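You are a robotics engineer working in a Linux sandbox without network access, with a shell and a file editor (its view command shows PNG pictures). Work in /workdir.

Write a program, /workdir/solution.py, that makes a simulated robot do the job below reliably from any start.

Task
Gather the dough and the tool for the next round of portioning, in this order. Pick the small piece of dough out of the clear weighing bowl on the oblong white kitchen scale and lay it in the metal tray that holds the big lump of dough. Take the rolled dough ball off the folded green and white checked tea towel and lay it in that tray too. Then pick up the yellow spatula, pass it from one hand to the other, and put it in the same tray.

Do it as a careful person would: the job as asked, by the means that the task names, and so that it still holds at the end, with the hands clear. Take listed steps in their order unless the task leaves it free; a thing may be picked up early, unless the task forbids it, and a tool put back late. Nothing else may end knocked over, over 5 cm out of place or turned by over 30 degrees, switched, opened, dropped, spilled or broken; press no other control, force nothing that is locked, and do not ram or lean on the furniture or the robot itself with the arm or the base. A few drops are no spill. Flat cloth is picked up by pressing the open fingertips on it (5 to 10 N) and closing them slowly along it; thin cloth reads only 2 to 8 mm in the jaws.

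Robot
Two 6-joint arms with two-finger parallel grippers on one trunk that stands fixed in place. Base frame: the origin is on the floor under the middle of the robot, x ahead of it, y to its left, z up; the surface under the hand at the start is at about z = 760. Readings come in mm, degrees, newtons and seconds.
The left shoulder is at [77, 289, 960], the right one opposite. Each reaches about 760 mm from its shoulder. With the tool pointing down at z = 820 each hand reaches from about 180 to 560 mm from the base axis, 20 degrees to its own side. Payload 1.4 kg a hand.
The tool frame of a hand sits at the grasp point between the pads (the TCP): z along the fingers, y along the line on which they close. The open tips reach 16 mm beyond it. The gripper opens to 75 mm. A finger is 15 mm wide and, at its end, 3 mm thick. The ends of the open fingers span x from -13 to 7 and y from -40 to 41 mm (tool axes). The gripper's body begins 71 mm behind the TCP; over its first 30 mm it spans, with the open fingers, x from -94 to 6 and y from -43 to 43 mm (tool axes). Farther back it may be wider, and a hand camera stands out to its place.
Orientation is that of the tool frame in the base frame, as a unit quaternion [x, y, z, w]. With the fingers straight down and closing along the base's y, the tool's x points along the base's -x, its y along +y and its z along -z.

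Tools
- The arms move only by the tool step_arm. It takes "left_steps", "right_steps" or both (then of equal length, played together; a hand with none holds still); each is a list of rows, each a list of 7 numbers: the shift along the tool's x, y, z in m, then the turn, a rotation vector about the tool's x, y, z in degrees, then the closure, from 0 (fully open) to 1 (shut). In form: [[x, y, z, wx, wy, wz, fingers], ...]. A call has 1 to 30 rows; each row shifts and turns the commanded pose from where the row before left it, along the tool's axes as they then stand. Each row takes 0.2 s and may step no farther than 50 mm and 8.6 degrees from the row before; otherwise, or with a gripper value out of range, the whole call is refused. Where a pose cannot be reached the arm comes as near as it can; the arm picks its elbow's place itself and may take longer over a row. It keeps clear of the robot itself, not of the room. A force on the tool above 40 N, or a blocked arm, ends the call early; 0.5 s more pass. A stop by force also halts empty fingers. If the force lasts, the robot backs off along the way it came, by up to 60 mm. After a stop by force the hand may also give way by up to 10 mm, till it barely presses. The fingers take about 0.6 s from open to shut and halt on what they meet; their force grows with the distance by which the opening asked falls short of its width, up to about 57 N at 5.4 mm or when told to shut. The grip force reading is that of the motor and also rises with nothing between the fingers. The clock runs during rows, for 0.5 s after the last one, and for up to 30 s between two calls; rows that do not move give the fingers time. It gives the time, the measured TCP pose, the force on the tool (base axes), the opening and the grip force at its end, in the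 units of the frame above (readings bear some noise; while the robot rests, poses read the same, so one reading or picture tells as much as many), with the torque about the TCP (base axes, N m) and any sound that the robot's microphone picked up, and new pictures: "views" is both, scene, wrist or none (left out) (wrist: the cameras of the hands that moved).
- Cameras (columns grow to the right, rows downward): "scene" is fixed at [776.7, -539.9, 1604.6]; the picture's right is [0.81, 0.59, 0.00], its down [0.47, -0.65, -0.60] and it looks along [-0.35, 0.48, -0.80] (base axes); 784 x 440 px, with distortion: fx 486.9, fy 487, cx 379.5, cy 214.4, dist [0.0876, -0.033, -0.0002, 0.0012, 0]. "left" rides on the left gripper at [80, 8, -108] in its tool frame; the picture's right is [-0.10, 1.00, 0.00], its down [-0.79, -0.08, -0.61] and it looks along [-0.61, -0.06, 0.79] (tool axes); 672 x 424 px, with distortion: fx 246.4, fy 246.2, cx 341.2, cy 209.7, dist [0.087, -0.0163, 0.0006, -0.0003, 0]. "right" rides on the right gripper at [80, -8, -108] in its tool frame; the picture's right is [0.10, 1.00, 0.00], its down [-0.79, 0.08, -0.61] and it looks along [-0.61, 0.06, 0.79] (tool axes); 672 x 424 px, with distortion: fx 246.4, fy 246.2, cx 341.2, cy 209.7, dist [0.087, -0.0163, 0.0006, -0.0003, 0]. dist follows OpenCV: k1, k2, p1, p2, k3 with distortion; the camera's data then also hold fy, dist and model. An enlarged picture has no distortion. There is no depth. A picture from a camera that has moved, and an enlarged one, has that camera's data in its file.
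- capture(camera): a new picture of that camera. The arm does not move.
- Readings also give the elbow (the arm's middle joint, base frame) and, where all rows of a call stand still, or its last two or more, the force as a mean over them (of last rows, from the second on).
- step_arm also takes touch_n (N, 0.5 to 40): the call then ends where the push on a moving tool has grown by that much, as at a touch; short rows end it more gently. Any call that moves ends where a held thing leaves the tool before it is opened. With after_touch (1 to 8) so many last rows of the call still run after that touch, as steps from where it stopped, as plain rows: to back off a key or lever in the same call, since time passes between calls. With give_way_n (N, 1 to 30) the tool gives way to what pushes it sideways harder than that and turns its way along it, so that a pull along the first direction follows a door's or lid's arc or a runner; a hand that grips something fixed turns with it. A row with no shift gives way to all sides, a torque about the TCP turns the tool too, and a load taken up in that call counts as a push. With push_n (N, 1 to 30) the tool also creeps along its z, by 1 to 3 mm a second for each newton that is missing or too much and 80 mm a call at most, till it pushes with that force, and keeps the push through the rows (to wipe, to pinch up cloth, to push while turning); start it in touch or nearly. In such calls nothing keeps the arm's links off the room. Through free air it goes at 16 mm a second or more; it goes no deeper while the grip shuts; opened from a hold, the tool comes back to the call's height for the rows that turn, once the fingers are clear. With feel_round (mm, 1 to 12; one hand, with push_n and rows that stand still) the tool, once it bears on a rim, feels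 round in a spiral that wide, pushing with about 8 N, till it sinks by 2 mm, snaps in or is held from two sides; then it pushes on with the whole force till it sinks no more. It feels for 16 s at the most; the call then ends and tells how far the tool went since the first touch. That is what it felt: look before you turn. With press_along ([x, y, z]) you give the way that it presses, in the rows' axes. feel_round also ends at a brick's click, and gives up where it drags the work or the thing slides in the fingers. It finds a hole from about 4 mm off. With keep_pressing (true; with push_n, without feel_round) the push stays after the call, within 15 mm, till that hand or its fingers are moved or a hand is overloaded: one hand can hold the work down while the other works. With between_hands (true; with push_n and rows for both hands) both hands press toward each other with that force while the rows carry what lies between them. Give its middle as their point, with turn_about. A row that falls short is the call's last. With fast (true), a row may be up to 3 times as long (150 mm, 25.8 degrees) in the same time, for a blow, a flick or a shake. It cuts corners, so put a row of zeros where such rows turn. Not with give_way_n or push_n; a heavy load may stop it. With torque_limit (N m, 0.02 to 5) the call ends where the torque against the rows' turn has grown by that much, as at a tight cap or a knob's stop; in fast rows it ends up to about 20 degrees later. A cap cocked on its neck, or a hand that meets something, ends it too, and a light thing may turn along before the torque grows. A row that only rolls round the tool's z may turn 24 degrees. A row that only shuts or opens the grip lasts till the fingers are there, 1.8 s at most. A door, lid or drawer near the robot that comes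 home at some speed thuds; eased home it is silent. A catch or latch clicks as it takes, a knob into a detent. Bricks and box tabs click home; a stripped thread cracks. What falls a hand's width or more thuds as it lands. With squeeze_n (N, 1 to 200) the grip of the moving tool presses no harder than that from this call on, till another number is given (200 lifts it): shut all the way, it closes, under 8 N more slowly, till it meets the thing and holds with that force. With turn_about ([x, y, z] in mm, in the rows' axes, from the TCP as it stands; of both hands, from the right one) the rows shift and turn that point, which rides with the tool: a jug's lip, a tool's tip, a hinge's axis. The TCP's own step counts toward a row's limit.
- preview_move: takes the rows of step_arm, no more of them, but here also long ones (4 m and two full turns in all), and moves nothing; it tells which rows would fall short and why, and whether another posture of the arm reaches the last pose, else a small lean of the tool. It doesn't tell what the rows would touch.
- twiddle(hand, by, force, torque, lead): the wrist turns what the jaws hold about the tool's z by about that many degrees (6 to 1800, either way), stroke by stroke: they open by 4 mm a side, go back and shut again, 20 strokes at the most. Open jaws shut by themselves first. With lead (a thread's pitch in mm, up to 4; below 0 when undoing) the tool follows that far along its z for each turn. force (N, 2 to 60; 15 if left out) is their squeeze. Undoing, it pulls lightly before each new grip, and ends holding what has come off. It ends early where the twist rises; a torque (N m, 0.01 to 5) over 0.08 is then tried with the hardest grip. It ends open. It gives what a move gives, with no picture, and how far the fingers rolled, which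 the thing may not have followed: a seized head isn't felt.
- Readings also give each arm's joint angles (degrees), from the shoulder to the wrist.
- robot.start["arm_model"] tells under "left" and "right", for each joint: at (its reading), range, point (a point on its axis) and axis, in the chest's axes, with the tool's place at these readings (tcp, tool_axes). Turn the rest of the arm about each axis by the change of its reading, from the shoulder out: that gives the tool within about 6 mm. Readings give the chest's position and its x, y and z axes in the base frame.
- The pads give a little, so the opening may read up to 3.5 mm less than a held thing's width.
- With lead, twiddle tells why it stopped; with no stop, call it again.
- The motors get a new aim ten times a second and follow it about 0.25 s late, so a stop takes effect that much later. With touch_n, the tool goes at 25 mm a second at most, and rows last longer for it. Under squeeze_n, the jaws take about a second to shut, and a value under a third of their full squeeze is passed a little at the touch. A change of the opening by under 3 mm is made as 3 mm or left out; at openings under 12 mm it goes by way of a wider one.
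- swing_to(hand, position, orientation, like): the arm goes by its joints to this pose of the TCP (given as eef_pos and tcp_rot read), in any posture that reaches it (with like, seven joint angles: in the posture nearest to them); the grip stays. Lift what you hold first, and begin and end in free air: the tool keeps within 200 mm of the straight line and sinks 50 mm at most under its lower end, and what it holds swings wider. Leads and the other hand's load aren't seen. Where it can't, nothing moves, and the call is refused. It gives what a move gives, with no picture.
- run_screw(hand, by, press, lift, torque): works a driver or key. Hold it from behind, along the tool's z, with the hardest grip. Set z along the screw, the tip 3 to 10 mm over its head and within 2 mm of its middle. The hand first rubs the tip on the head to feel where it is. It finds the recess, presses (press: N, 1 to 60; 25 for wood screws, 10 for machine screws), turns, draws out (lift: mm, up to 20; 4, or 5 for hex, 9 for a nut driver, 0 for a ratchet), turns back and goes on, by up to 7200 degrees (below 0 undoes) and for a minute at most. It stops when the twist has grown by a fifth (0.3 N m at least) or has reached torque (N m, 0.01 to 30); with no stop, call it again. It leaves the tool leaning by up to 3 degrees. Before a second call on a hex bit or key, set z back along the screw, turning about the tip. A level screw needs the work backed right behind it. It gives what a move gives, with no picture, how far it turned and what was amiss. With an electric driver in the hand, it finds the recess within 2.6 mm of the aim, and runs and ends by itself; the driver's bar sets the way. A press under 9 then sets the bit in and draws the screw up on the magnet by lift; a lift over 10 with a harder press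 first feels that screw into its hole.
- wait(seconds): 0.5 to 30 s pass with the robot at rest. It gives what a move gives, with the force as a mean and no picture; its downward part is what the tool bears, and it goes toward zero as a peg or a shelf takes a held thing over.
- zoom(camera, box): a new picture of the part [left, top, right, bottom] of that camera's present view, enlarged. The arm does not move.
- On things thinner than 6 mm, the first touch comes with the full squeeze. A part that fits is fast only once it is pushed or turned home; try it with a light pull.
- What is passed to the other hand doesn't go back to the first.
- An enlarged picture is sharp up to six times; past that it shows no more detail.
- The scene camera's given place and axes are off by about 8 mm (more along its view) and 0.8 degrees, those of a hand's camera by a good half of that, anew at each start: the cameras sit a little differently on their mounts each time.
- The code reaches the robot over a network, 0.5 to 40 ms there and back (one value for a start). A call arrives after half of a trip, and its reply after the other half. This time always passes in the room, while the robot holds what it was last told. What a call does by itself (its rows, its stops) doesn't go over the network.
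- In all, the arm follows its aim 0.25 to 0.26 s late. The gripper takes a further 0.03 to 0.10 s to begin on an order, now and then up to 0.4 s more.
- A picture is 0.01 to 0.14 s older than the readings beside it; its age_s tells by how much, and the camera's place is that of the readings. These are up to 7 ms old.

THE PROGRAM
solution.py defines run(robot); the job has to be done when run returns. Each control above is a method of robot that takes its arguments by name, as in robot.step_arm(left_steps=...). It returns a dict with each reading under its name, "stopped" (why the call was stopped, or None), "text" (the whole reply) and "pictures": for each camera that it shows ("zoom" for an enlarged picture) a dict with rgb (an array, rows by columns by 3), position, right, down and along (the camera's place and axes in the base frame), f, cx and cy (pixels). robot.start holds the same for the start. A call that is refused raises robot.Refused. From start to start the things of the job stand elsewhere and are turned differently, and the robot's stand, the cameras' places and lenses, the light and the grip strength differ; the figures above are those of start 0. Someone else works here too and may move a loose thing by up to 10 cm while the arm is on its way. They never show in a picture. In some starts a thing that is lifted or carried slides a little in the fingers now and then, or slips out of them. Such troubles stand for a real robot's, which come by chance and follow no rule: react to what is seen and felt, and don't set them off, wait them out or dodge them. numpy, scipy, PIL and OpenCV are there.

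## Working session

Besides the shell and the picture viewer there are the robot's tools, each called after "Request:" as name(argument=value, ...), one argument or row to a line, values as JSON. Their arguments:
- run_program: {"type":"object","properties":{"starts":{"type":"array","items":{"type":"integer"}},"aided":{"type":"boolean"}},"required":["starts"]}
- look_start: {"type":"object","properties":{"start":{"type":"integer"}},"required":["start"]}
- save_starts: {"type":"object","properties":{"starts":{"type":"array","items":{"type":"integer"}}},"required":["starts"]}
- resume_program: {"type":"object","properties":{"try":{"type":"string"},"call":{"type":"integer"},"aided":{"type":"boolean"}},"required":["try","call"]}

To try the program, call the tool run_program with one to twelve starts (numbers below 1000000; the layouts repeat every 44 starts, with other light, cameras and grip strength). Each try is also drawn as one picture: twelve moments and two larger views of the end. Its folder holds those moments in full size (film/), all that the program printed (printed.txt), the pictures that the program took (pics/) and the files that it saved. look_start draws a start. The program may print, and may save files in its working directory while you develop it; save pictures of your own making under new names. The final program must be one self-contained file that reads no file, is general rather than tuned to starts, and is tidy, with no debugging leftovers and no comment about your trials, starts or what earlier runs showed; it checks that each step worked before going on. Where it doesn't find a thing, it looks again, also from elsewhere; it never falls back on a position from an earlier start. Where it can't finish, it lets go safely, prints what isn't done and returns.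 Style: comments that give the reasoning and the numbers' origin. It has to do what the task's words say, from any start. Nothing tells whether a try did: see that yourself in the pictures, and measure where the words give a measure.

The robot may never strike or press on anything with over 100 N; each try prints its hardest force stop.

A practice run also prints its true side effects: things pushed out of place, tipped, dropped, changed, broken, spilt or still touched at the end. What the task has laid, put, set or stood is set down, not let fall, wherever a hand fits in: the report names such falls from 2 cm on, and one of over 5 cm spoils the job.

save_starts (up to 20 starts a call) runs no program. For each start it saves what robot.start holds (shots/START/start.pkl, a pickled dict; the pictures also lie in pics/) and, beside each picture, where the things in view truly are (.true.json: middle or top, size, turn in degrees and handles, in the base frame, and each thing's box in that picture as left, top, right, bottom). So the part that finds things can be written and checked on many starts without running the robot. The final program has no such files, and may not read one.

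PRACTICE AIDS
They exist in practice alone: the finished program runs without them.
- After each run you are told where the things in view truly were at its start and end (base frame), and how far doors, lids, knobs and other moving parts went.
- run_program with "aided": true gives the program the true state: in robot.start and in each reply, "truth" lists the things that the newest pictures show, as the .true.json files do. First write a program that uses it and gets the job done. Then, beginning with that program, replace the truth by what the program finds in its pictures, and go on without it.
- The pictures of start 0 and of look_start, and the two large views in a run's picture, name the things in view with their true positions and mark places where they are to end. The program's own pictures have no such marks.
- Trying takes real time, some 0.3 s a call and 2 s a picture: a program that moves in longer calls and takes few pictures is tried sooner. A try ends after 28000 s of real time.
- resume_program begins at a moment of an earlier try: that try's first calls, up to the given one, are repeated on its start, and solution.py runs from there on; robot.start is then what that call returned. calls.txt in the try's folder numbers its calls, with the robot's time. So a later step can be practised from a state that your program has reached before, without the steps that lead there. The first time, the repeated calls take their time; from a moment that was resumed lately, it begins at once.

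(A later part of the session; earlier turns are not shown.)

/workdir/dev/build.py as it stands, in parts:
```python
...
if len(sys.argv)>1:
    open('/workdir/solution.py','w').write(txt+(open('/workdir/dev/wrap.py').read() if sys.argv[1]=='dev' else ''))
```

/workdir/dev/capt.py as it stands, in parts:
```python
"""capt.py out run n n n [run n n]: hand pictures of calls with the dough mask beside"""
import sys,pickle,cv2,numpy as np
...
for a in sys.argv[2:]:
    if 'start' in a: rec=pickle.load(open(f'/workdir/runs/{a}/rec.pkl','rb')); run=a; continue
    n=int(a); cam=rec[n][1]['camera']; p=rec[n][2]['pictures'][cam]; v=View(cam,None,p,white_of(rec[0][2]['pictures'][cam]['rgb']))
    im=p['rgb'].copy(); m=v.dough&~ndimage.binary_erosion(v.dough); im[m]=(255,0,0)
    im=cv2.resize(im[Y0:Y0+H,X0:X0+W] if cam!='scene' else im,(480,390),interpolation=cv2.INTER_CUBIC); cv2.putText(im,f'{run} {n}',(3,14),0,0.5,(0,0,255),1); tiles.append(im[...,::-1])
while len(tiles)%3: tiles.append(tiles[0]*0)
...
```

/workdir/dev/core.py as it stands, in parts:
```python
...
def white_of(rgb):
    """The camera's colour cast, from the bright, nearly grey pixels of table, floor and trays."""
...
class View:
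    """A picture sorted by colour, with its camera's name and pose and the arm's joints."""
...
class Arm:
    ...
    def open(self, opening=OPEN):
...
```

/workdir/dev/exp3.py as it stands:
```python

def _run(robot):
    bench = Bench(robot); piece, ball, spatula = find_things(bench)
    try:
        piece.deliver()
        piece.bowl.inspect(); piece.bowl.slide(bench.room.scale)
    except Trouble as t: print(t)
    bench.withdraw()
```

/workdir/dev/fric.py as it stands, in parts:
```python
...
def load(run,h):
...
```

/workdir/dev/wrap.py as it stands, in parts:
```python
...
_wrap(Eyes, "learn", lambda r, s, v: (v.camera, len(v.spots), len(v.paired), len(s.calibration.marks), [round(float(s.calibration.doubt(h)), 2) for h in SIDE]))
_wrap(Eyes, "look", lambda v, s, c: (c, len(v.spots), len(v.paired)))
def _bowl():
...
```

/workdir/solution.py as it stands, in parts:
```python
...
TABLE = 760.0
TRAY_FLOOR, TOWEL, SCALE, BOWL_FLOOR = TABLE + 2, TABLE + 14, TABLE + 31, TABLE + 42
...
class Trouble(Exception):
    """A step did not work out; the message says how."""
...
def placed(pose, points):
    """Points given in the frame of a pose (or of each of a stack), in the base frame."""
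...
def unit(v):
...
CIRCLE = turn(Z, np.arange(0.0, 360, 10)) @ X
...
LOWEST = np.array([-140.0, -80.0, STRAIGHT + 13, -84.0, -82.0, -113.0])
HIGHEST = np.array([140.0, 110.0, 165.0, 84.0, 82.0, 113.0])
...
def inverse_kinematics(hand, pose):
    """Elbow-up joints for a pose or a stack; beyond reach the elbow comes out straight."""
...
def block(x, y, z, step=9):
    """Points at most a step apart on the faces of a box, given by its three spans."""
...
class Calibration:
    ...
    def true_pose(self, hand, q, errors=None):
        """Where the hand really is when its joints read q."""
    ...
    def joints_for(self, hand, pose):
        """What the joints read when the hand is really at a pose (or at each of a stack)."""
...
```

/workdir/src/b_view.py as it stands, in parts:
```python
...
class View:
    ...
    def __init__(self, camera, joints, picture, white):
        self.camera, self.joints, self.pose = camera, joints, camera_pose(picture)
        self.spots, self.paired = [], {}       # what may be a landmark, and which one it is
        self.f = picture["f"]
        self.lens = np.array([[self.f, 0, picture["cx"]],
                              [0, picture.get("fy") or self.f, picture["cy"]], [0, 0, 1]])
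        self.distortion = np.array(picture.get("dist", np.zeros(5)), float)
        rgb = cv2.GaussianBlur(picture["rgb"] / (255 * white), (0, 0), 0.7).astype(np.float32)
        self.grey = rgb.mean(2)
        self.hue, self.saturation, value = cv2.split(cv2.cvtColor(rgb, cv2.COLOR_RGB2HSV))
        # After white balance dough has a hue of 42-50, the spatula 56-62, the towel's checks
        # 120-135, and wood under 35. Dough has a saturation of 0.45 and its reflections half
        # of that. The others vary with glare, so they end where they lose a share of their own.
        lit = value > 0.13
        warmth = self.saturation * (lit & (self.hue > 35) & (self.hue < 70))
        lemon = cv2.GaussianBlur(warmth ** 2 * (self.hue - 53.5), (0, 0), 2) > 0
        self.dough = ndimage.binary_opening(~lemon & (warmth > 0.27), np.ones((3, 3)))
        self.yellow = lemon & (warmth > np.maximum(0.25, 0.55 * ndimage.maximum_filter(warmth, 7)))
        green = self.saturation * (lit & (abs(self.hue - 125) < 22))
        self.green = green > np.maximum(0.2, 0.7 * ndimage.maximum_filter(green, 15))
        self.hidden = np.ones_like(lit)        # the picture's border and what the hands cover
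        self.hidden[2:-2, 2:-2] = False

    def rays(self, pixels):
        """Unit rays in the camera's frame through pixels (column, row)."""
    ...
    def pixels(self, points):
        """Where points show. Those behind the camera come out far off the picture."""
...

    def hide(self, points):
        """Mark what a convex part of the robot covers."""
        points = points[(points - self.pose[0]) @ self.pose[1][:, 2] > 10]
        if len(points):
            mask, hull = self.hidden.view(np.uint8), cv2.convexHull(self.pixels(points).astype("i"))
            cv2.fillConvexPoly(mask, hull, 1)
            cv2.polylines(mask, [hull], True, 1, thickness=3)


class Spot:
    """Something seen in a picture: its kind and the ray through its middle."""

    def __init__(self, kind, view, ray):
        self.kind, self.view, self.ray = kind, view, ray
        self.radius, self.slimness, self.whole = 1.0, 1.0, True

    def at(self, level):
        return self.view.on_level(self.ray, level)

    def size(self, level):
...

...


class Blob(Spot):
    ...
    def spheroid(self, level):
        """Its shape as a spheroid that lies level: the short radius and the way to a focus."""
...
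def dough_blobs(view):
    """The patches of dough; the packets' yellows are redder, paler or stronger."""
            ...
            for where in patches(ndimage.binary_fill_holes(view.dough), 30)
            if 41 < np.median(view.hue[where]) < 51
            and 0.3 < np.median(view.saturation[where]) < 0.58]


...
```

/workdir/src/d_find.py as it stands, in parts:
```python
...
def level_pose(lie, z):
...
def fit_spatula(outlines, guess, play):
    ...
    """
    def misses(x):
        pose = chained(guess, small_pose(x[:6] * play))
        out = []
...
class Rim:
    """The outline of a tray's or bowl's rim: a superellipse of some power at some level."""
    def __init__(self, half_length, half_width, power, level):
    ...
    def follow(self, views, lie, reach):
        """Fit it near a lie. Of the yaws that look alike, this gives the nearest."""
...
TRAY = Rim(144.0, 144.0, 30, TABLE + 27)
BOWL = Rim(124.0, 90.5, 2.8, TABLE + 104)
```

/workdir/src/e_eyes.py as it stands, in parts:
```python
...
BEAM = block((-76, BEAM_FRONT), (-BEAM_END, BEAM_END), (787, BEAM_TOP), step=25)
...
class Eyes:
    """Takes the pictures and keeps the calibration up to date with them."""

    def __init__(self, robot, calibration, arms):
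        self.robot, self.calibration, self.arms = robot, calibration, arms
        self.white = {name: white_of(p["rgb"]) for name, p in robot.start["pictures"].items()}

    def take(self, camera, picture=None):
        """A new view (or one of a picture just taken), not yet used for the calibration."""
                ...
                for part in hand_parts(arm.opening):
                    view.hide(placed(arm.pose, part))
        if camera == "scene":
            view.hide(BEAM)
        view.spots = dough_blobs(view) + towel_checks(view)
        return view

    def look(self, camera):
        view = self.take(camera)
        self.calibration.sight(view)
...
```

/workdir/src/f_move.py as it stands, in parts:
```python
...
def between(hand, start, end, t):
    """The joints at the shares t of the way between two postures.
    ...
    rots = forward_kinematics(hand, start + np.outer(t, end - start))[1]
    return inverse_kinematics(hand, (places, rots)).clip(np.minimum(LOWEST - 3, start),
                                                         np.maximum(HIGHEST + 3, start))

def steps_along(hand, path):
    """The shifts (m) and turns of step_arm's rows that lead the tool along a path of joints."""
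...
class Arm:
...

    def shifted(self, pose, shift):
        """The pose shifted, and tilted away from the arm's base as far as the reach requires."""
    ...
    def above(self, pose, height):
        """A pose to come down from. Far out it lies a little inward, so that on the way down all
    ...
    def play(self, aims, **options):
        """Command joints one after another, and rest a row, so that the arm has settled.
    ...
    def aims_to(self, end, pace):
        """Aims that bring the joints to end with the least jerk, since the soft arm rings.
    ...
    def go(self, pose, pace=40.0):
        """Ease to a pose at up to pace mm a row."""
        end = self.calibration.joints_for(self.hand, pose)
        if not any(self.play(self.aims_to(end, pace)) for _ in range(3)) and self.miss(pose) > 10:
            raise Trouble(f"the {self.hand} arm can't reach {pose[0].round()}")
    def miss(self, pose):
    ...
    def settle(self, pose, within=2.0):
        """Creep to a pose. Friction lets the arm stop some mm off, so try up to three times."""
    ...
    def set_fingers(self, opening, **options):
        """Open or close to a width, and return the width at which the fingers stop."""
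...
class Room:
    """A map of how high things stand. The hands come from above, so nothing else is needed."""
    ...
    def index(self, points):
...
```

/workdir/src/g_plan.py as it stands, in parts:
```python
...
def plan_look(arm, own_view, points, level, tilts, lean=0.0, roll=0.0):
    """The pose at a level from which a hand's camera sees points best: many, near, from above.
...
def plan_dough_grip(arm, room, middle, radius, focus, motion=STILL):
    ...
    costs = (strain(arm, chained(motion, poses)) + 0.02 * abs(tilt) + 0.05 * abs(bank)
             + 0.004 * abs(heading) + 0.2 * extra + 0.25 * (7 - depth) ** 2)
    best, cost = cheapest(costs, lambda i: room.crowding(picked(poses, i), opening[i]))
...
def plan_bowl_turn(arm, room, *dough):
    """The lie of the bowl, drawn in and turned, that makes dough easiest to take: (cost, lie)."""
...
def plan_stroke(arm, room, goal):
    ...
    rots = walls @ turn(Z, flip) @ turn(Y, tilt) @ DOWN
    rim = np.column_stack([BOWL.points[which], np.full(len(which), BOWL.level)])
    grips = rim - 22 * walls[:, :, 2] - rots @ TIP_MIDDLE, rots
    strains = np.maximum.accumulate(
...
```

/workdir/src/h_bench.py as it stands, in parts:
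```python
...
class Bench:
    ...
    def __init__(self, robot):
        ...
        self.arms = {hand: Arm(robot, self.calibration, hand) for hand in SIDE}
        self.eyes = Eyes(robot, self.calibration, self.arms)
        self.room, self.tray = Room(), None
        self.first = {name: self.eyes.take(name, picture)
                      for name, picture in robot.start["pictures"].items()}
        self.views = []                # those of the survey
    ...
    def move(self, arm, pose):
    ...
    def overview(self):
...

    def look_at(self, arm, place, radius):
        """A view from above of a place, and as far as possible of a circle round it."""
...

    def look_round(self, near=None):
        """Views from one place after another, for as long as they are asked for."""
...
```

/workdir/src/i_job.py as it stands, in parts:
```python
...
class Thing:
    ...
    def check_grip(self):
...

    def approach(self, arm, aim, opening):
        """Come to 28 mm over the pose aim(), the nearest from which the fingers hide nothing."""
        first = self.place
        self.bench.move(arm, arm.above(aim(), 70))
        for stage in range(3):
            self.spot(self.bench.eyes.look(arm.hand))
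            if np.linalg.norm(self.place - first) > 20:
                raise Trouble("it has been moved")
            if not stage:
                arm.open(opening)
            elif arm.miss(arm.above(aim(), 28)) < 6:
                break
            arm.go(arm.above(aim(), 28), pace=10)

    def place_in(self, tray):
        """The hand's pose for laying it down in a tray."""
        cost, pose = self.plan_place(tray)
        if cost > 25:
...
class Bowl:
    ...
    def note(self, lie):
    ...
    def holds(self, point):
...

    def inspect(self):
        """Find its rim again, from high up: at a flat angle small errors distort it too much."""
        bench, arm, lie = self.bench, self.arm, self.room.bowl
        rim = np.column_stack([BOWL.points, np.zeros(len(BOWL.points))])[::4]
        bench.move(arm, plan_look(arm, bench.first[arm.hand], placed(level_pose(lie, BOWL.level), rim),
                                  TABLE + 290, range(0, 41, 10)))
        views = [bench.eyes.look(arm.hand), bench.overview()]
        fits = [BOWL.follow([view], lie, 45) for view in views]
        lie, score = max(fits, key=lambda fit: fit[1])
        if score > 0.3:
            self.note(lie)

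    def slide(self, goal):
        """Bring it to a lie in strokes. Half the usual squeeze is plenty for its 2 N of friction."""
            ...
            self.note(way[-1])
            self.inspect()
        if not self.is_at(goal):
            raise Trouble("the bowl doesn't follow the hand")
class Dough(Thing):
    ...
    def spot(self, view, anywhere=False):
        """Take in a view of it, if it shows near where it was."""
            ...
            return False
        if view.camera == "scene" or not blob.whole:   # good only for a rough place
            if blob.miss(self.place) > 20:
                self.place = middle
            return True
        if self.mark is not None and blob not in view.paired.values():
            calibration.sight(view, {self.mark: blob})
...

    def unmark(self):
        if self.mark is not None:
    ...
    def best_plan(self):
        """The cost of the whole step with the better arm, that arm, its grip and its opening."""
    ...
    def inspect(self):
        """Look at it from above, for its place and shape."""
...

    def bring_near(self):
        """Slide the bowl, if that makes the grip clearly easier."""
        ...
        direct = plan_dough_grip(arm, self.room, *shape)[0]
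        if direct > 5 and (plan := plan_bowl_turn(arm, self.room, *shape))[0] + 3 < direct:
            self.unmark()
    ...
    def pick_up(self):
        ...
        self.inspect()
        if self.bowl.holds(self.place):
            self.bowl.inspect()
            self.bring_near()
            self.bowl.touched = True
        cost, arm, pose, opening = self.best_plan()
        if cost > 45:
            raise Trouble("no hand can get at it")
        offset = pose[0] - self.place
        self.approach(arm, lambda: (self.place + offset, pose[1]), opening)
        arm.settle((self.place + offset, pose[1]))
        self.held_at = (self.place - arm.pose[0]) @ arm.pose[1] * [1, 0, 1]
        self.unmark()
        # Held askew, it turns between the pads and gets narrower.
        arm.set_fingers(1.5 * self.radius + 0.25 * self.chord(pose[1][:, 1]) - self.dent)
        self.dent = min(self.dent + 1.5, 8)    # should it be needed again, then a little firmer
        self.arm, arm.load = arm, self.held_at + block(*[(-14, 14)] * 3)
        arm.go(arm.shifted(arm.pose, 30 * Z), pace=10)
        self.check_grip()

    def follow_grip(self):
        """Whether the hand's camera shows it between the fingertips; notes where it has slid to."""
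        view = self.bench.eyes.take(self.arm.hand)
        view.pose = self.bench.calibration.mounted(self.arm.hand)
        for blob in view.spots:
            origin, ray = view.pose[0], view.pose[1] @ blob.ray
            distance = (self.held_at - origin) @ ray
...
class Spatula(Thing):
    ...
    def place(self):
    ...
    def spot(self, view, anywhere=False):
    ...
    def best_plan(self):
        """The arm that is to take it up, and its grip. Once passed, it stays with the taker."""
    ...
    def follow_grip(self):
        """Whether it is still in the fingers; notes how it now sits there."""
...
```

View /workdir/dev/m1.png

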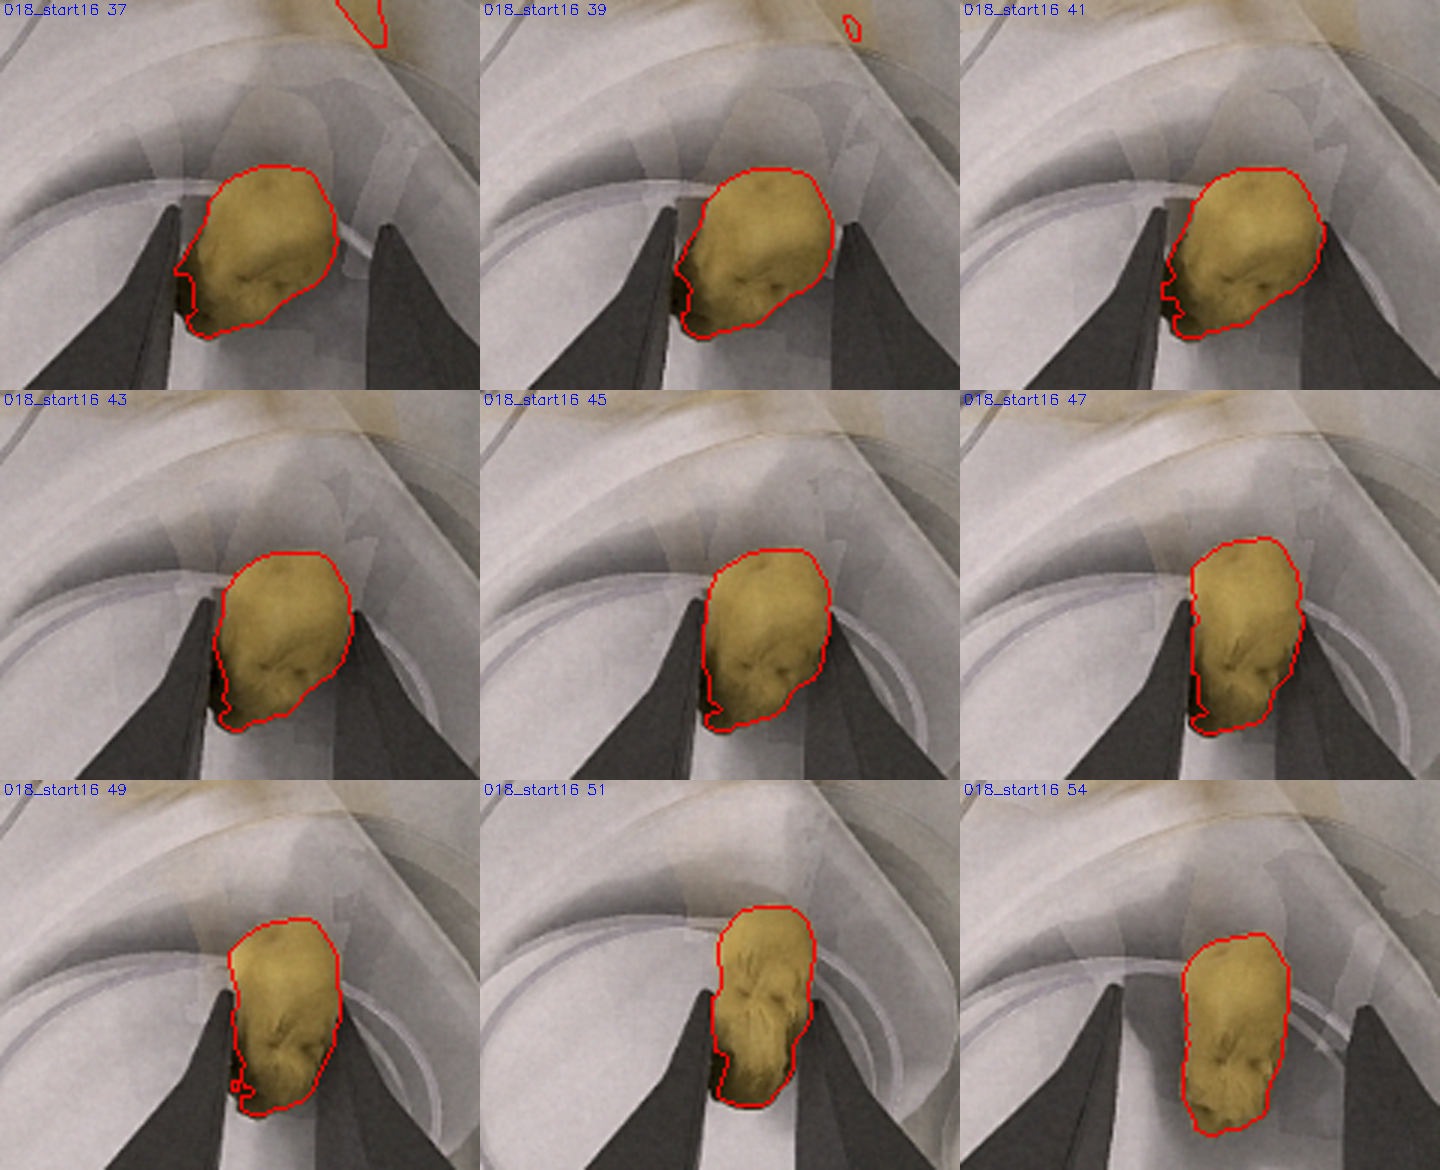

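```bash
cd /workdir; cat > dev/warm.py <<'E'
import sys,pickle,cv2,numpy as np
sys.path.insert(0,'/workdir/dev'); from core import *
tiles=[]
for a in sys.argv[2:]:
    if 'start' in a: rec=pickle.load(open(f'/workdir/runs/{a}/rec.pkl','rb')); run=a; continue
    n=int(a); cam=rec[n][1]['camera']; p=rec[n][2]['pictures'][cam]; v=View(cam,None,p,white_of(rec[0][2]['pictures'][cam]['rgb']))
    w=v.saturation*((v.hue>30)&(v.hue<70))
    im=cv2.applyColorMap((np.floor(w/0.05)*25).clip(0,255).astype('u1'),cv2.COLORMAP_JET)
    im=cv2.resize(im[0:260,176:496],(480,390),interpolation=cv2.INTER_NEAREST); cv2.putText(im,f'{run} {n}',(3,14),0,0.5,(255,255,255),1)
    for k in range(11): im[370:,k*40:k*40+40]=cv2.applyColorMap(np.array([[k*25]],'u1'),cv2.COLORMAP_JET)[0,0]; cv2.putText(im,str(k*5),(k*40,385),0,0.4,(255,255,255),1)
    tiles.append(im)
while len(tiles)%3: tiles.append(tiles[0]*0)
cv2.imwrite(sys.argv[1],np.vstack([np.hstack(tiles[i:i+3]) for i in range(0,len(tiles),3)]))
E
python dev/warm.py dev/m1.png 017_start7 58 61 99 102 143 017_start5 21
```

```text
(no output)
```

View /workdir/dev/m1.png

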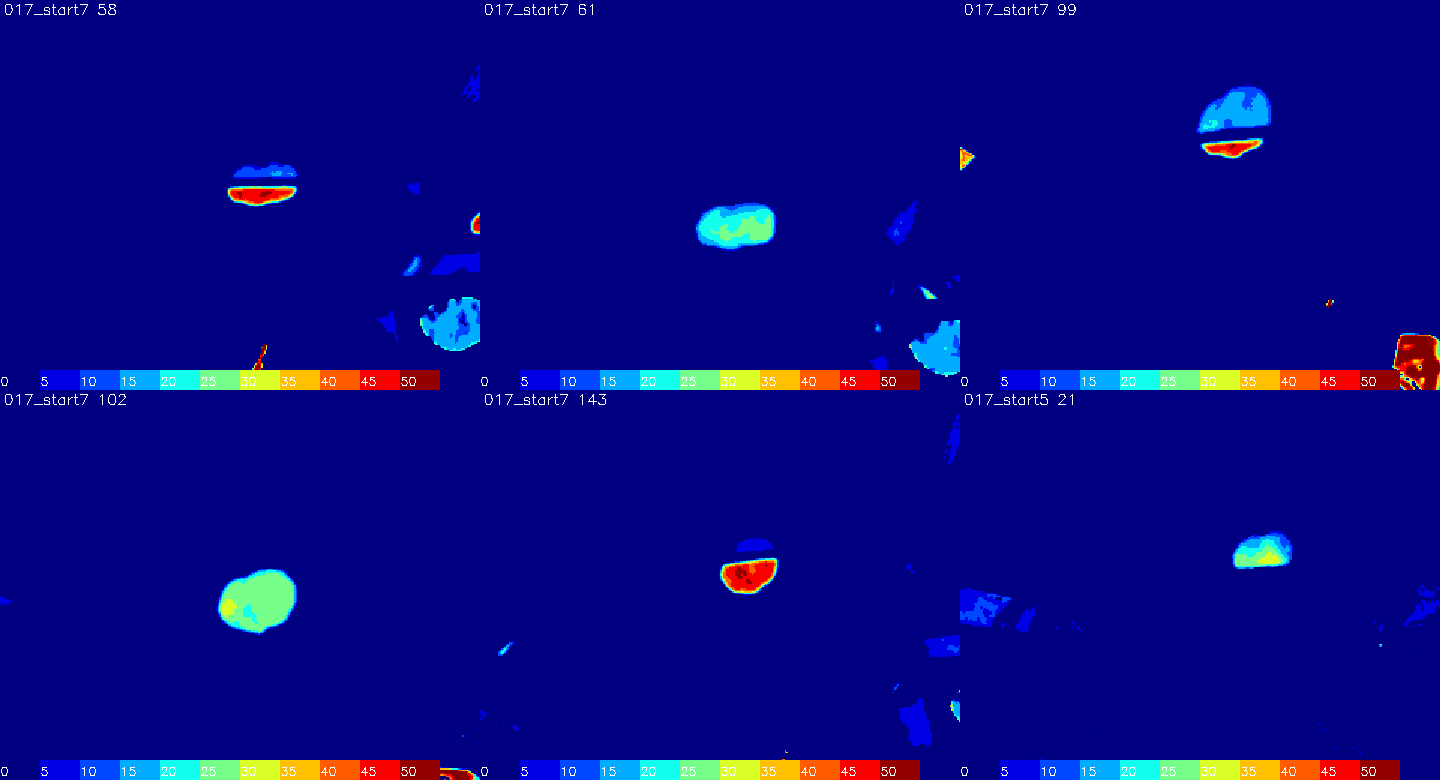

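```bash
cd /workdir; cat > dev/ed.py <<'E'
def sub(f, a, b):
    s=open(f).read(); assert s.count(a)==1, (f,a,s.count(a)); open(f,'w').write(s.replace(a,b))
def cut(f, a, b, new):
    s=open(f).read(); assert s.count(a)==1,(f,a,s.count(a)); i=s.index(a); j=s.index(b,i); open(f,'w').write(s[:i]+new+s[j:])
E
python - <<'E'
import sys; sys.path.insert(0,'dev'); from ed import *
cut('src/f_move.py','''    return inverse_kinematics(hand, (places, rots)).clip(''','def steps_along','''    q = inverse_kinematics(hand, (places, rots))
    # Out of reach the elbow stays bent; its neighbours make up for that, or the tips would dip.
    q += np.outer((LOWEST[2] - 3 - q[:, 2]).clip(0), [0, -0.49, 1, -0.51, 0, 0])
    return q.clip(np.minimum(LOWEST - 3, start), np.maximum(HIGHEST + 3, start))


''')
cut('src/f_move.py','''        end = self.calibration.joints_for(self.hand, pose)
        if not any(''','    def miss','''        end = between(self.hand, self.joints, self.calibration.joints_for(self.hand, pose), [1])[0]
        near = np.linalg.norm(self.calibration.true_pose(self.hand, end)[0] - pose[0]) < 8
        if not (near and any(self.play(self.aims_to(end, pace)) for _ in range(3))
                or self.miss(pose) < 8):
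            raise Trouble(f"the {self.hand} arm can't reach {pose[0].round()}")

''')
sub('src/f_move.py','''    def shifted(self, pose, shift):''','''    def shifted(self, pose, shift=0.0):''')
sub('src/b_view.py','''        warmth = self.saturation * (lit & (self.hue > 35) & (self.hue < 70))
''','''        warmth = self.warmth = self.saturation * (lit & (self.hue > 35) & (self.hue < 70))
''')
sub('src/b_view.py','''        self.hidden[2:-2, 2:-2] = False
''','''        self.hidden[2:-2, 2:-2] = False
        self.veiled = np.zeros_like(lit)       # where the bowl's wall may be in the way
''')
cut('src/b_view.py','    def hide(self, points):','class Spot','''    def cover(self, mask, points):
        """Mark what a convex body covers."""
        points = points[(points - self.pose[0]) @ self.pose[1][:, 2] > 10]
        if len(points):
            hull = cv2.convexHull(self.pixels(points).astype("i"))
            cv2.fillConvexPoly(mask.view(np.uint8), hull, 1)
            cv2.polylines(mask.view(np.uint8), [hull], True, 1, thickness=3)

    def unveil(self, points):
        """In the bowl dough may be as pale as 0.1, and cut in two by the rim."""
        self.cover(self.veiled, points)
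        pale = self.warmth > np.maximum(0.085, 0.5 * ndimage.maximum_filter(self.warmth, 5))
        pale = ndimage.binary_opening(pale & self.veiled & ~self.yellow, np.ones((3, 3)))
        self.dough = self.dough & ~self.veiled | ndimage.binary_closing(pale, np.ones((3, 3)), 4)


''')
sub('src/b_view.py','''            if 41 < np.median(view.hue[where]) < 51
            and 0.3''','''            if view.veiled[where].all() or 41 < np.median(view.hue[where]) < 51
            and 0.3''')
sub('src/e_eyes.py','''    def __init__(self, robot, calibration, arms):
        self.robot, self.calibration, self.arms = robot, calibration, arms''','''    def __init__(self, robot, calibration, arms, room):
        self.robot, self.calibration, self.arms, self.room = robot, calibration, arms, room''')
sub('src/e_eyes.py','view.hide(placed(arm.pose, part))','view.cover(view.hidden, placed(arm.pose, part))')
sub('src/e_eyes.py','''            view.hide(BEAM)
''','''            view.cover(view.hidden, BEAM)
        if self.room.bowl is not None:
            view.unveil(placed(level_pose(self.room.bowl, BOWL_FLOOR), BOWL_BOTTOM))
''')
sub('src/d_find.py','''BOWL = Rim(124.0, 90.5, 2.8, TABLE + 104)
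''','''BOWL = Rim(124.0, 90.5, 2.8, TABLE + 104)
BOWL_RIM = np.pad(BOWL.points, ((0, 0), (0, 1)))
BOWL_BOTTOM = np.vstack([0.8 * BOWL_RIM, 0.8 * BOWL_RIM + 25 * Z])     # where a piece may lie
''')
sub('src/g_plan.py','''    rim = np.column_stack([BOWL.points[which], np.full(len(which), BOWL.level)])
    grips = rim - 22 * walls''','''    grips = BOWL_RIM[which] + BOWL.level * Z - 22 * walls''')
sub('src/g_plan.py','0.2 * extra + 0.25 * (7 - depth) ** 2','0.3 * extra + 0.3 * (7 - depth) ** 2')
sub('src/h_bench.py','''        self.eyes = Eyes(robot, self.calibration, self.arms)
        self.room, self.tray = Room(), None
''','''        self.room, self.tray = Room(), None
        self.eyes = Eyes(robot, self.calibration, self.arms, self.room)
''')
cut('src/h_bench.py','    def look_at(self','    def look_round','''    def look_at(self, arm, place, radius, height=165):
        """A view from above of a place, and as far as possible of a circle round it."""
        points = place + np.vstack([radius * CIRCLE, 30 * CIRCLE, 15 * CIRCLE])
        self.move(arm, plan_look(arm, self.first[arm.hand], points, TABLE + height, range(0, 51, 10)))
        return self.eyes.look(arm.hand)

''')
cut('src/i_job.py','    def approach(self','    def place_in','''    def approach(self, arm, aim, opening):
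        """Come to 28 mm over the pose aim(), the nearest from which the fingers hide nothing.

        Each look on the way down makes the aim better, and the bowl's rim spoils some.
        """
        first = self.place
        self.bench.move(arm, arm.above(aim(), 110))
        for height in (65, 28, 28):
            self.spot(self.bench.eyes.look(arm.hand))
            if np.linalg.norm(self.place - first) > 20:
                raise Trouble("it has been moved")
            if height < 65 and arm.opening > opening + 3:
                arm.open(opening)
            if arm.miss(arm.above(aim(), height)) > 6:
                arm.go(arm.above(aim(), height), pace=12)

''')
cut('src/i_job.py','''    def inspect(self):
        """Find its rim''','    def slide','''    def inspect(self):
        """Find its rim again, if need be with a hand: from high up, lest small errors distort it."""
        bench, guess = self.bench, self.room.bowl
        lie, score = BOWL.follow([bench.overview()], guess, 60)
        if score < 0.35:
            view = bench.look_at(self.arm, np.r_[guess[:2], BOWL.level], 110, 290)
            lie, score = BOWL.follow([view], guess, 60)
        if score > 0.35:
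            self.note(lie)

''')
sub('src/i_job.py','''        if view.camera == "scene" or not blob.whole:   # good only for a rough place
            if blob.miss(self.place) > 20:
                self.place = middle
            return True
''','''        if view.camera == "scene" or not self.shows_whole(blob):       # good for a rough place
            if self.mark is None or blob.miss(self.place) > 20:
                self.place = middle
            return True
''')
sub('src/i_job.py','''    def unmark(self):''','''    def shows_whole(self, blob):
        """Whether nothing cuts a blob of it, as far as its size is known."""
        away = self.place - blob.view.pose[0]
        across = np.linalg.norm(np.cross(self.focus, unit(away)))
        size = np.sqrt(self.radius * np.hypot(self.radius, across)) / np.linalg.norm(away)
        return blob.whole and (self.mark is None or 0.86 < blob.radius / size < 1.16)

    def unmark(self):''')
cut('src/i_job.py','''    def inspect(self):
        """Look at it from above''','    def bring_near','''    def inspect(self):
        """Look at it for its place and shape, from high enough to see over the bowl's rim."""
        arm = self.best_plan()[1]
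        self.unmark()
        for height in (250, 290, 200):
            view = self.bench.look_at(arm, self.place, 70, height)
            if self.spot(view) and self.mark in view.paired:
                self.radius, self.focus = view.paired[self.mark].spheroid(self.place[2])
                return
        self.lost = True
        raise Trouble("it doesn't show where it was")

''')
sub('src/i_job.py','if direct > 5 and (plan := plan_bowl_turn(arm, self.room, *shape))[0] + 3 < direct:','if direct > 4.5 and (plan := plan_bowl_turn(arm, self.room, *shape))[0] + 2 < direct:')
cut('src/i_job.py','''        self.inspect()
        if self.bowl.holds(self.place):''','    def follow_grip(self):\n        """Whether the hand','''        if self.bowl.holds(self.place):
            self.bowl.inspect()
        self.inspect()
        if self.bowl.holds(self.place):
            self.bring_near()
            self.bowl.touched = True
        cost, arm, pose, opening = self.best_plan()
        if cost > 30:
            raise Trouble("no hand can get at it")
        offset = pose[0] - self.place
        self.approach(arm, lambda: (self.place + offset, pose[1]), opening)
        arm.settle(arm.shifted((self.place + offset, pose[1])))
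        self.held_at = (self.place - arm.pose[0]) @ arm.pose[1] * [1, 0, 1]
        self.unmark()
        # Held askew, it may turn between the pads and get narrower. The fingers close in the
        # least steps they can make, since a quick squeeze dents it deeper than they end up.
        chord = self.chord(pose[1][:, 1])
        for width in np.arange(1.5 * self.radius + 0.25 * chord - self.dent, chord + 3, 3.5)[::-1]:
            arm.set_fingers(width)
        self.dent = min(self.dent + 1, 7)      # should it be needed again, then a little firmer
        self.arm, arm.load = arm, self.held_at + block(*[(-14, 14)] * 3)
        arm.go(arm.above(arm.pose, 45), pace=10)
        self.check_grip()

''')
E
python dev/build.py dev; cat dev/exp3.py >> solution.py
cat > dev/t_veil.py <<'E'
import sys,pickle,cv2,numpy as np
sys.path.insert(0,'/workdir/dev'); from core import *
tiles=[]
for a in sys.argv[2:]:
    if 'start' in a: rec=pickle.load(open(f'/workdir/runs/{a}/rec.pkl','rb')); run=a; continue
    n=int(a); cam=rec[n][1]['camera']; p=rec[n][2]['pictures'][cam]; v=View(cam,None,p,white_of(rec[0][2]['pictures'][cam]['rgb']))
    b0=[(round(b.radius*v.f,1)) for b in dough_blobs(v)]; z=np.zeros_like(v.veiled); z[10:230,270:420]=1; v.veiled=z; v.unveil(np.zeros((0,3)))
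    print(run,n,b0,[(round(b.radius*v.f,1),b.whole) for b in dough_blobs(v)])
    im=p['rgb'].copy(); m=v.dough&~ndimage.binary_erosion(v.dough); im[m]=(255,0,0)
    im=cv2.resize(im[0:240,240:440],(240,288),interpolation=cv2.INTER_CUBIC); cv2.putText(im,f'{run} {n}',(3,14),0,0.5,(0,0,255),1); tiles.append(im[...,::-1])
while len(tiles)%6: tiles.append(tiles[0]*0)
cv2.imwrite(sys.argv[1],np.vstack([np.hstack(tiles[i:i+6]) for i in range(0,len(tiles),6)]))
E
python dev/t_veil.py dev/m1.png 017_start7 56 58 61 74 80 83 99 102 121 124 143 146 017_start4 18 24 44 017_start5 21 018_start16 29 32 | sed 's/np.float64//g; s/np.True_/T/g;s/np.False_/F/g'
```

```text
017_start7 56 [(18.3), (14.5), (7.4), (7.1), (24.6), (2.4), (14.5), (3.3)] [((18.7), True), ((14.5), True), ((7.4), True), ((7.1), True), ((24.6), True), ((2.4), False), ((14.5), False), ((3.3), True), ((5.3), F), ((3.3), True)]
017_start7 58 [(2.5), (19.0), (23.3), (10.4)] [((2.5), False), ((19.0), True), ((16.1), True), ((23.3), False)]
017_start7 61 [(20.3), (21.7)] [((20.3), True), ((19.5), True), ((21.7), False)]
017_start7 74 [(17.8), (14.5), (7.4), (7.7), (24.7), (3.0), (15.1), (3.5)] [((18.1), True), ((14.5), True), ((7.4), True), ((7.7), True), ((24.7), True), ((3.0), False), ((15.1), False), ((3.5), True)]
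017_start7 80 [(15.7), (11.6), (22.2), (10.7)] [((15.7), True), ((11.8), True), ((22.2), False), ((10.7), True)]
017_start7 83 [(29.5)] [((29.5), F), ((19.6), True)]
017_start7 99 [(9.1), (8.2), (6.5)] [((9.1), False), ((19.2), True), ((6.5), True)]
017_start7 102 [(8.9)] [((8.9), False), ((21.8), True)]
017_start7 121 [(9.1), (7.5), (6.4)] [((18.2), True), ((9.1), False), ((6.4), True)]
017_start7 124 [(8.6)] [((8.6), False), ((21.7), True)]
017_start7 143 [(19.8), (18.4), (12.8)] [((19.8), True), ((18.4), False), ((14.6), True)]
017_start7 146 [(21.5), (16.3), (5.8)] [((21.5), False), ((19.9), True), ((16.3), False), ((5.8), True)]
017_start4 18 [(18.4), (17.6), (14.3), (24.6)] [((18.4), False), ((17.9), True), ((14.3), True), ((24.6), False), ((9.2), True), ((7.0), F)]
017_start4 24 [(13.9), (14.0), (14.2), (17.3), (2.7)] [((13.9), False), ((14.0), True), ((14.2), F), ((17.6), True), ((2.7), True)]
017_start4 44 [(10.9), (14.3), (14.9), (11.3), (6.5)] [((10.9), False), ((14.3), True), ((15.2), True), ((11.3), False), ((6.5), True)]
017_start5 21 [] [((12.8), True)]
018_start16 29 [(4.3), (18.5)] [((11.1), True), ((18.7), True)]
018_start16 32 [(6.7), (23.1)] [((13.8), F), ((23.3), True)]
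```

View /workdir/dev/m1.png

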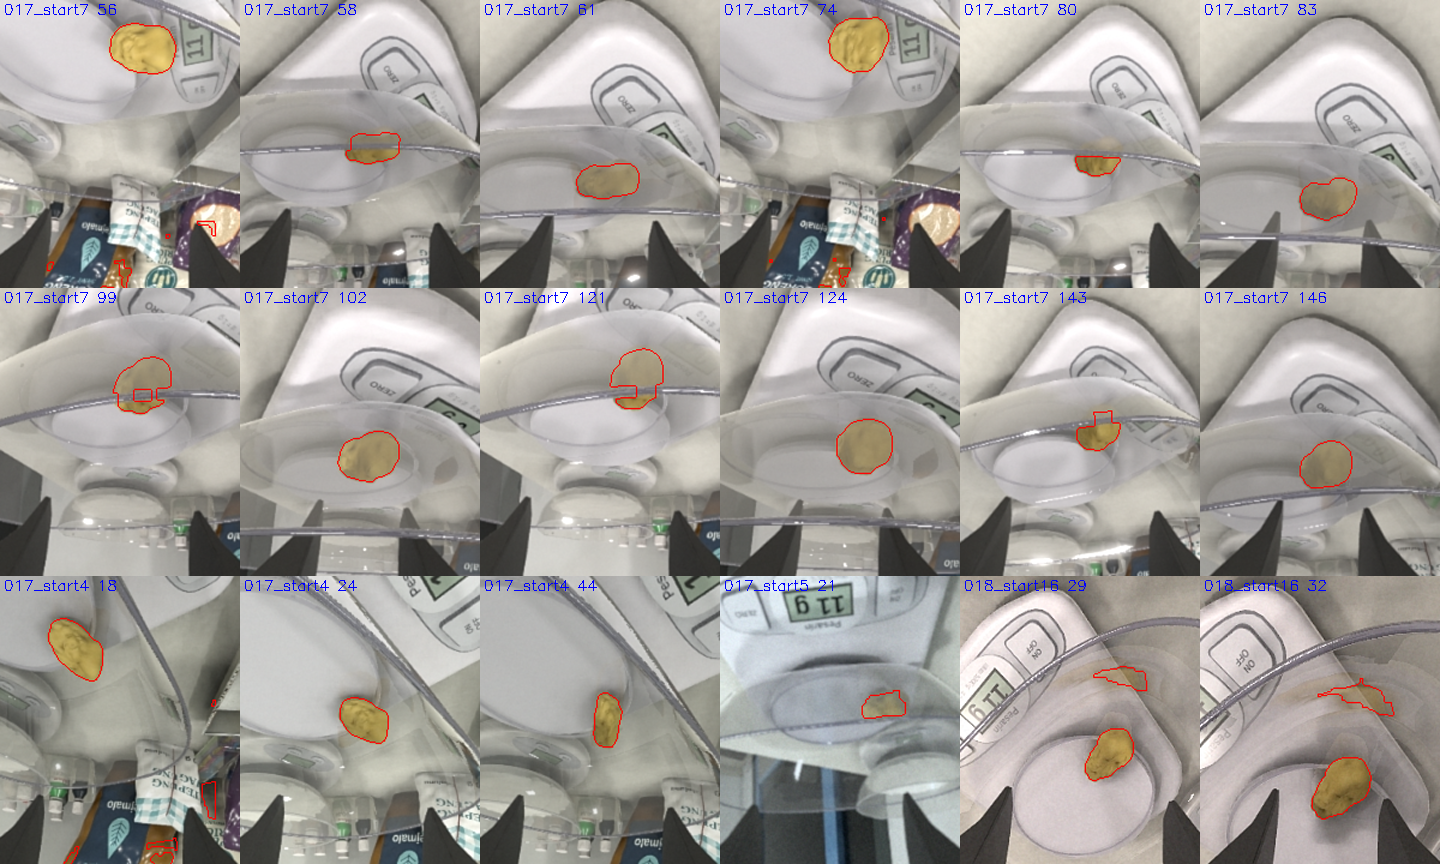

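```bash
cd /workdir; python - <<'E'
import sys; sys.path.insert(0,'dev'); from ed import *
sub('src/b_view.py','''        """In the bowl dough may be as pale as 0.1, and cut in two by the rim."""''','''        """Look for dough among points of the bowl, whose wall pales it and whose rim cuts it."""''')
sub('src/b_view.py','ndimage.binary_closing(pale, np.ones((3, 3)), 4)','ndimage.binary_closing(pale, np.ones((3, 3)), 6)')
sub('src/e_eyes.py','''    def __init__(self, robot, calibration, arms, room):
        self.robot, self.calibration, self.arms, self.room = robot, calibration, arms, room''','''    def __init__(self, robot, calibration, arms):
        self.robot, self.calibration, self.arms = robot, calibration, arms''')
sub('src/e_eyes.py','''        if self.room.bowl is not None:
            view.unveil(placed(level_pose(self.room.bowl, BOWL_FLOOR), BOWL_BOTTOM))
''','''        if veil is not None:
            view.unveil(veil)
''')
sub('src/e_eyes.py','def take(self, camera, picture=None):','def take(self, camera, picture=None, veil=None):')
sub('src/e_eyes.py','''    def look(self, camera):
        view = self.take(camera)''','''    def look(self, camera, veil=None):
        view = self.take(camera, veil=veil)''')
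sub('src/d_find.py','''BOWL_RIM = np.pad(BOWL.points, ((0, 0), (0, 1)))
BOWL_BOTTOM = np.vstack([0.8 * BOWL_RIM, 0.8 * BOWL_RIM + 25 * Z])     # where a piece may lie
''','')
sub('src/g_plan.py','''    grips = BOWL_RIM[which] + BOWL.level * Z - 22 * walls''','''    rim = np.column_stack([BOWL.points[which], np.full(len(which), BOWL.level)])
    grips = rim - 22 * walls''')
sub('src/h_bench.py','''        self.room, self.tray = Room(), None
        self.eyes = Eyes(robot, self.calibration, self.arms, self.room)
''','''        self.eyes = Eyes(robot, self.calibration, self.arms)
        self.room, self.tray = Room(), None
''')
sub('src/h_bench.py','def look_at(self, arm, place, radius, height=165):','def look_at(self, arm, place, radius, height=165, veil=None):')
sub('src/h_bench.py','return self.eyes.look(arm.hand)','return self.eyes.look(arm.hand, veil)')
sub('src/i_job.py','''            self.spot(self.bench.eyes.look(arm.hand))
            if np''','''            self.spot(self.bench.eyes.take(arm.hand, veil=self.veil()))
            if np''')
sub('src/i_job.py','''    def approach(self''','''    def veil(self):
        """Points round it, if it has to be seen through the bowl."""
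        return None

    def approach(self''')
sub('src/i_job.py','''    def shows_whole(self''','''    def veil(self):
        return self.place + block(*[(-23, 23)] * 3) if self.bowl.holds(self.place) else None

    def shows_whole(self''')
sub('src/i_job.py','self.bench.look_at(arm, self.place, 70, height)','self.bench.look_at(arm, self.place, 70, height, self.veil())')
sub('dev/wrap.py','lambda v, s, c: (c,','lambda v, s, c, *a: (c,')
E
python dev/build.py dev; cat dev/exp3.py >> solution.py
```

```text
(no output)
```

Request:
run_program(
  starts=[4,5,7,17],
  aided=true,
)

```text
start 4: the program ran to its end; ended at 242 s after 92 calls; force stops 0; side effects: none; picture: runs/019_start4/film.png
truly, at the start (base frame, mm): dough piece middle [693.0, -336.0, 812.0]; work tray top [658.0, -81.0, 763.0], turned -86.0 degrees; dough ball middle [430.0, -230.0, 786.0]; spatula middle [326.0, 31.0, 763.0], turned 159.0 degrees; work tray middle [658.0, -81.0, 774.0], turned -86.0 degrees; folded tea towel middle [405.0, -205.0, 768.0], turned -90.0 degrees; dough ball middle [564.0, 147.0, 773.0]; scale zero button middle [582.0, -329.0, 787.0], slid to -0.0 (shut 0.0, open 2.0); dough ball middle [612.0, 144.0, 774.0]; dough ball middle [611.0, 195.0, 772.0]; dough ball middle [624.0, 97.0, 774.0]; dough ball middle [611.0, 239.0, 774.0]; scale power button middle [654.0, -277.0, 787.0], slid to -0.0 (shut 0.0, open 2.0); tray of dough balls middle [616.0, 225.0, 774.0], turned -87.0 degrees; dough ball middle [654.0, 148.0, 772.0]; dough ball middle [612.0, 291.0, 773.0]
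truly, at the end (base frame, mm): dough piece middle [626.0, -153.0, 771.0]; work tray top [658.0, -81.0, 763.0], turned -86.0 degrees; dough ball middle [430.0, -230.0, 786.0]; spatula middle [326.0, 31.0, 763.0], turned 159.0 degrees; work tray middle [658.0, -81.0, 774.0], turned -86.0 degrees; folded tea towel middle [405.0, -205.0, 768.0], turned -90.0 degrees
truly, parts that move: scale zero button slides from 0 (shut) to 2 (open) mm: -0 at the start, -0 to -0 on the way, -0 at the end; scale power button slides from 0 (shut) to 2 (open) mm: -0 at the start, -0 to -0 on the way, -0 at the end; round scale tare button slides from 0 (shut) to 2 (open) mm: -0 at the start, -0 to -0 on the way, -0 at the end; round scale power button slides from 0 (shut) to 2 (open) mm: -0 at the start, -0 to -0 on the way, -0 at the end

start 5: the program ran to its end; ended at 313 s after 120 calls; force stops 0; side effects: none; picture: runs/019_start5/film.png
truly, at the start (base frame, mm): dough piece middle [763.0, 218.0, 812.0]; work tray top [558.0, 373.0, 763.0], turned -41.0 degrees; dough ball middle [502.0, 106.0, 786.0]; spatula middle [255.0, 189.0, 763.0], turned -15.0 degrees; work tray middle [558.0, 373.0, 774.0], turned -41.0 degrees; dough ball middle [330.0, 468.0, 773.0]; dough ball middle [407.0, 474.0, 774.0]; dough ball middle [366.0, 499.0, 774.0]; dough ball middle [329.0, 535.0, 772.0]; dough ball middle [393.0, 532.0, 772.0]; dough ball middle [438.0, 510.0, 773.0]; dough ball middle [299.0, 566.0, 774.0]; tray of dough balls middle [311.0, 560.0, 774.0], turned -42.0 degrees; dough piece middle [510.0, 410.0, 770.0]; dough ball middle [361.0, 568.0, 773.0]; folded tea towel middle [467.0, 106.0, 768.0], turned -45.0 degrees
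truly, at the end (base frame, mm): dough piece middle [617.0, 301.0, 771.0]; work tray top [558.0, 373.0, 763.0], turned -41.0 degrees; dough ball middle [502.0, 106.0, 786.0]; spatula middle [255.0, 189.0, 763.0], turned -15.0 degrees; work tray middle [558.0, 373.0, 774.0], turned -41.0 degrees; dough ball middle [330.0, 468.0, 773.0]; dough ball middle [299.0, 566.0, 774.0]; dough ball middle [329.0, 535.0, 772.0]; dough ball middle [366.0, 499.0, 774.0]; tray of dough balls middle [311.0, 560.0, 774.0], turned -42.0 degrees; dough ball middle [263.0, 603.0, 773.0]; dough ball middle [224.0, 625.0, 774.0]; dough ball middle [318.0, 605.0, 773.0]; dough ball middle [361.0, 568.0, 773.0]; dough ball middle [285.0, 630.0, 772.0]; dough ball middle [407.0, 474.0, 774.0]
truly, parts that move: scale zero button slides from 0 (shut) to 2 (open) mm: -0 at the start, -0 to -0 on the way, -0 at the end; scale power button slides from 0 (shut) to 2 (open) mm: -0 at the start, -0 to -0 on the way, -0 at the end; round scale tare button slides from 0 (shut) to 2 (open) mm: -0 at the start, -0 to -0 on the way, -0 at the end; round scale power button slides from 0 (shut) to 2 (open) mm: -0 at the start, -0 to -0 on the way, -0 at the end

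start 7: the program ran to its end; ended at 469 s after 165 calls; force stops 0; side effects: scale bowl was pushed out of place; picture: runs/019_start7/film.png
truly, at the start (base frame, mm): dough piece middle [743.0, -136.0, 812.0]; work tray top [708.0, 119.0, 763.0], turned -86.0 degrees; dough ball middle [480.0, -30.0, 786.0]; spatula middle [351.0, 207.0, 763.0], turned 172.0 degrees; work tray middle [708.0, 119.0, 774.0], turned -86.0 degrees; folded tea towel middle [455.0, -5.0, 768.0], turned -90.0 degrees; scale zero button middle [632.0, -128.0, 787.0], slid to -0.0 (shut 0.0, open 2.0); dough ball middle [614.0, 348.0, 773.0]
truly, at the end (base frame, mm): dough piece middle [801.0, -57.0, 786.0]; work tray top [708.0, 119.0, 763.0], turned -86.0 degrees; dough ball middle [480.0, -30.0, 786.0]; spatula middle [351.0, 207.0, 763.0], turned 172.0 degrees; work tray middle [708.0, 119.0, 774.0], turned -86.0 degrees
truly, parts that move: scale zero button slides from 0 (shut) to 2 (open) mm: -0 at the start, -0 to -0 on the way, -0 at the end; scale power button slides from 0 (shut) to 2 (open) mm: -0 at the start, -0 to -0 on the way, -0 at the end; round scale tare button slides from 0 (shut) to 2 (open) mm: -0 at the start, -0 to -0 on the way, -0 at the end; round scale power button slides from 0 (shut) to 2 (open) mm: -0 at the start, -0 to -0 on the way, -0 at the end
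the piece of dough: the bowl doesn't follow the hand
the piece of dough: no hand can get at it
the piece of dough: no hand can get at it
the piece of dough: no hand can get at it
the piece of dough: no hand can get at it
the piece of dough: no hand can get at it
the piece of dough: no hand can get at it
the piece of dough: no hand can get at it
the piece of dough didn't get into the tray in 8 attempts

start 17: the program ran to its end; ended at 447 s after 171 calls; force stops 0; side effects: none; picture: runs/019_start17/film.png
truly, at the start (base frame, mm): dough piece middle [743.0, -336.0, 812.0]; work tray top [708.0, -81.0, 763.0], turned -86.0 degrees; dough ball middle [480.0, -230.0, 786.0]; spatula middle [303.0, -41.0, 763.0], turned -6.0 degrees; work tray middle [708.0, -81.0, 774.0], turned -86.0 degrees; folded tea towel middle [455.0, -205.0, 768.0], turned -90.0 degrees; scale zero button middle [632.0, -329.0, 787.0], slid to -0.0 (shut 0.0, open 2.0); dough ball middle [614.0, 147.0, 773.0]; scale power button middle [704.0, -277.0, 787.0], slid to -0.0 (shut 0.0, open 2.0); dough ball middle [662.0, 144.0, 774.0]; dough ball middle [674.0, 97.0, 774.0]; dough ball middle [661.0, 195.0, 772.0]; weighing bowl middle [722.0, -379.0, 833.0], turned -144.0 degrees; kitchen scale middle [704.0, -354.0, 780.0], turned -144.0 degrees; dough ball middle [661.0, 239.0, 774.0]; tray of dough balls middle [666.0, 225.0, 774.0], turned -87.0 degrees
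truly, at the end (base frame, mm): dough piece middle [682.0, -174.0, 771.0]; work tray top [708.0, -81.0, 763.0], turned -86.0 degrees; dough ball middle [480.0, -230.0, 786.0]; spatula middle [303.0, -41.0, 763.0], turned -6.0 degrees; work tray middle [708.0, -81.0, 774.0], turned -86.0 degrees; folded tea towel middle [455.0, -205.0, 768.0], turned -90.0 degrees
truly, parts that move: scale zero button slides from 0 (shut) to 2 (open) mm: -0 at the start, -0 to -0 on the way, -0 at the end; scale power button slides from 0 (shut) to 2 (open) mm: -0 at the start, -0 to -0 on the way, -0 at the end; round scale tare button slides from 0 (shut) to 2 (open) mm: -0 at the start, -0 to -0 on the way, -0 at the end; round scale power button slides from 0 (shut) to 2 (open) mm: -0 at the start, -0 to -0 on the way, -0 at the end
```

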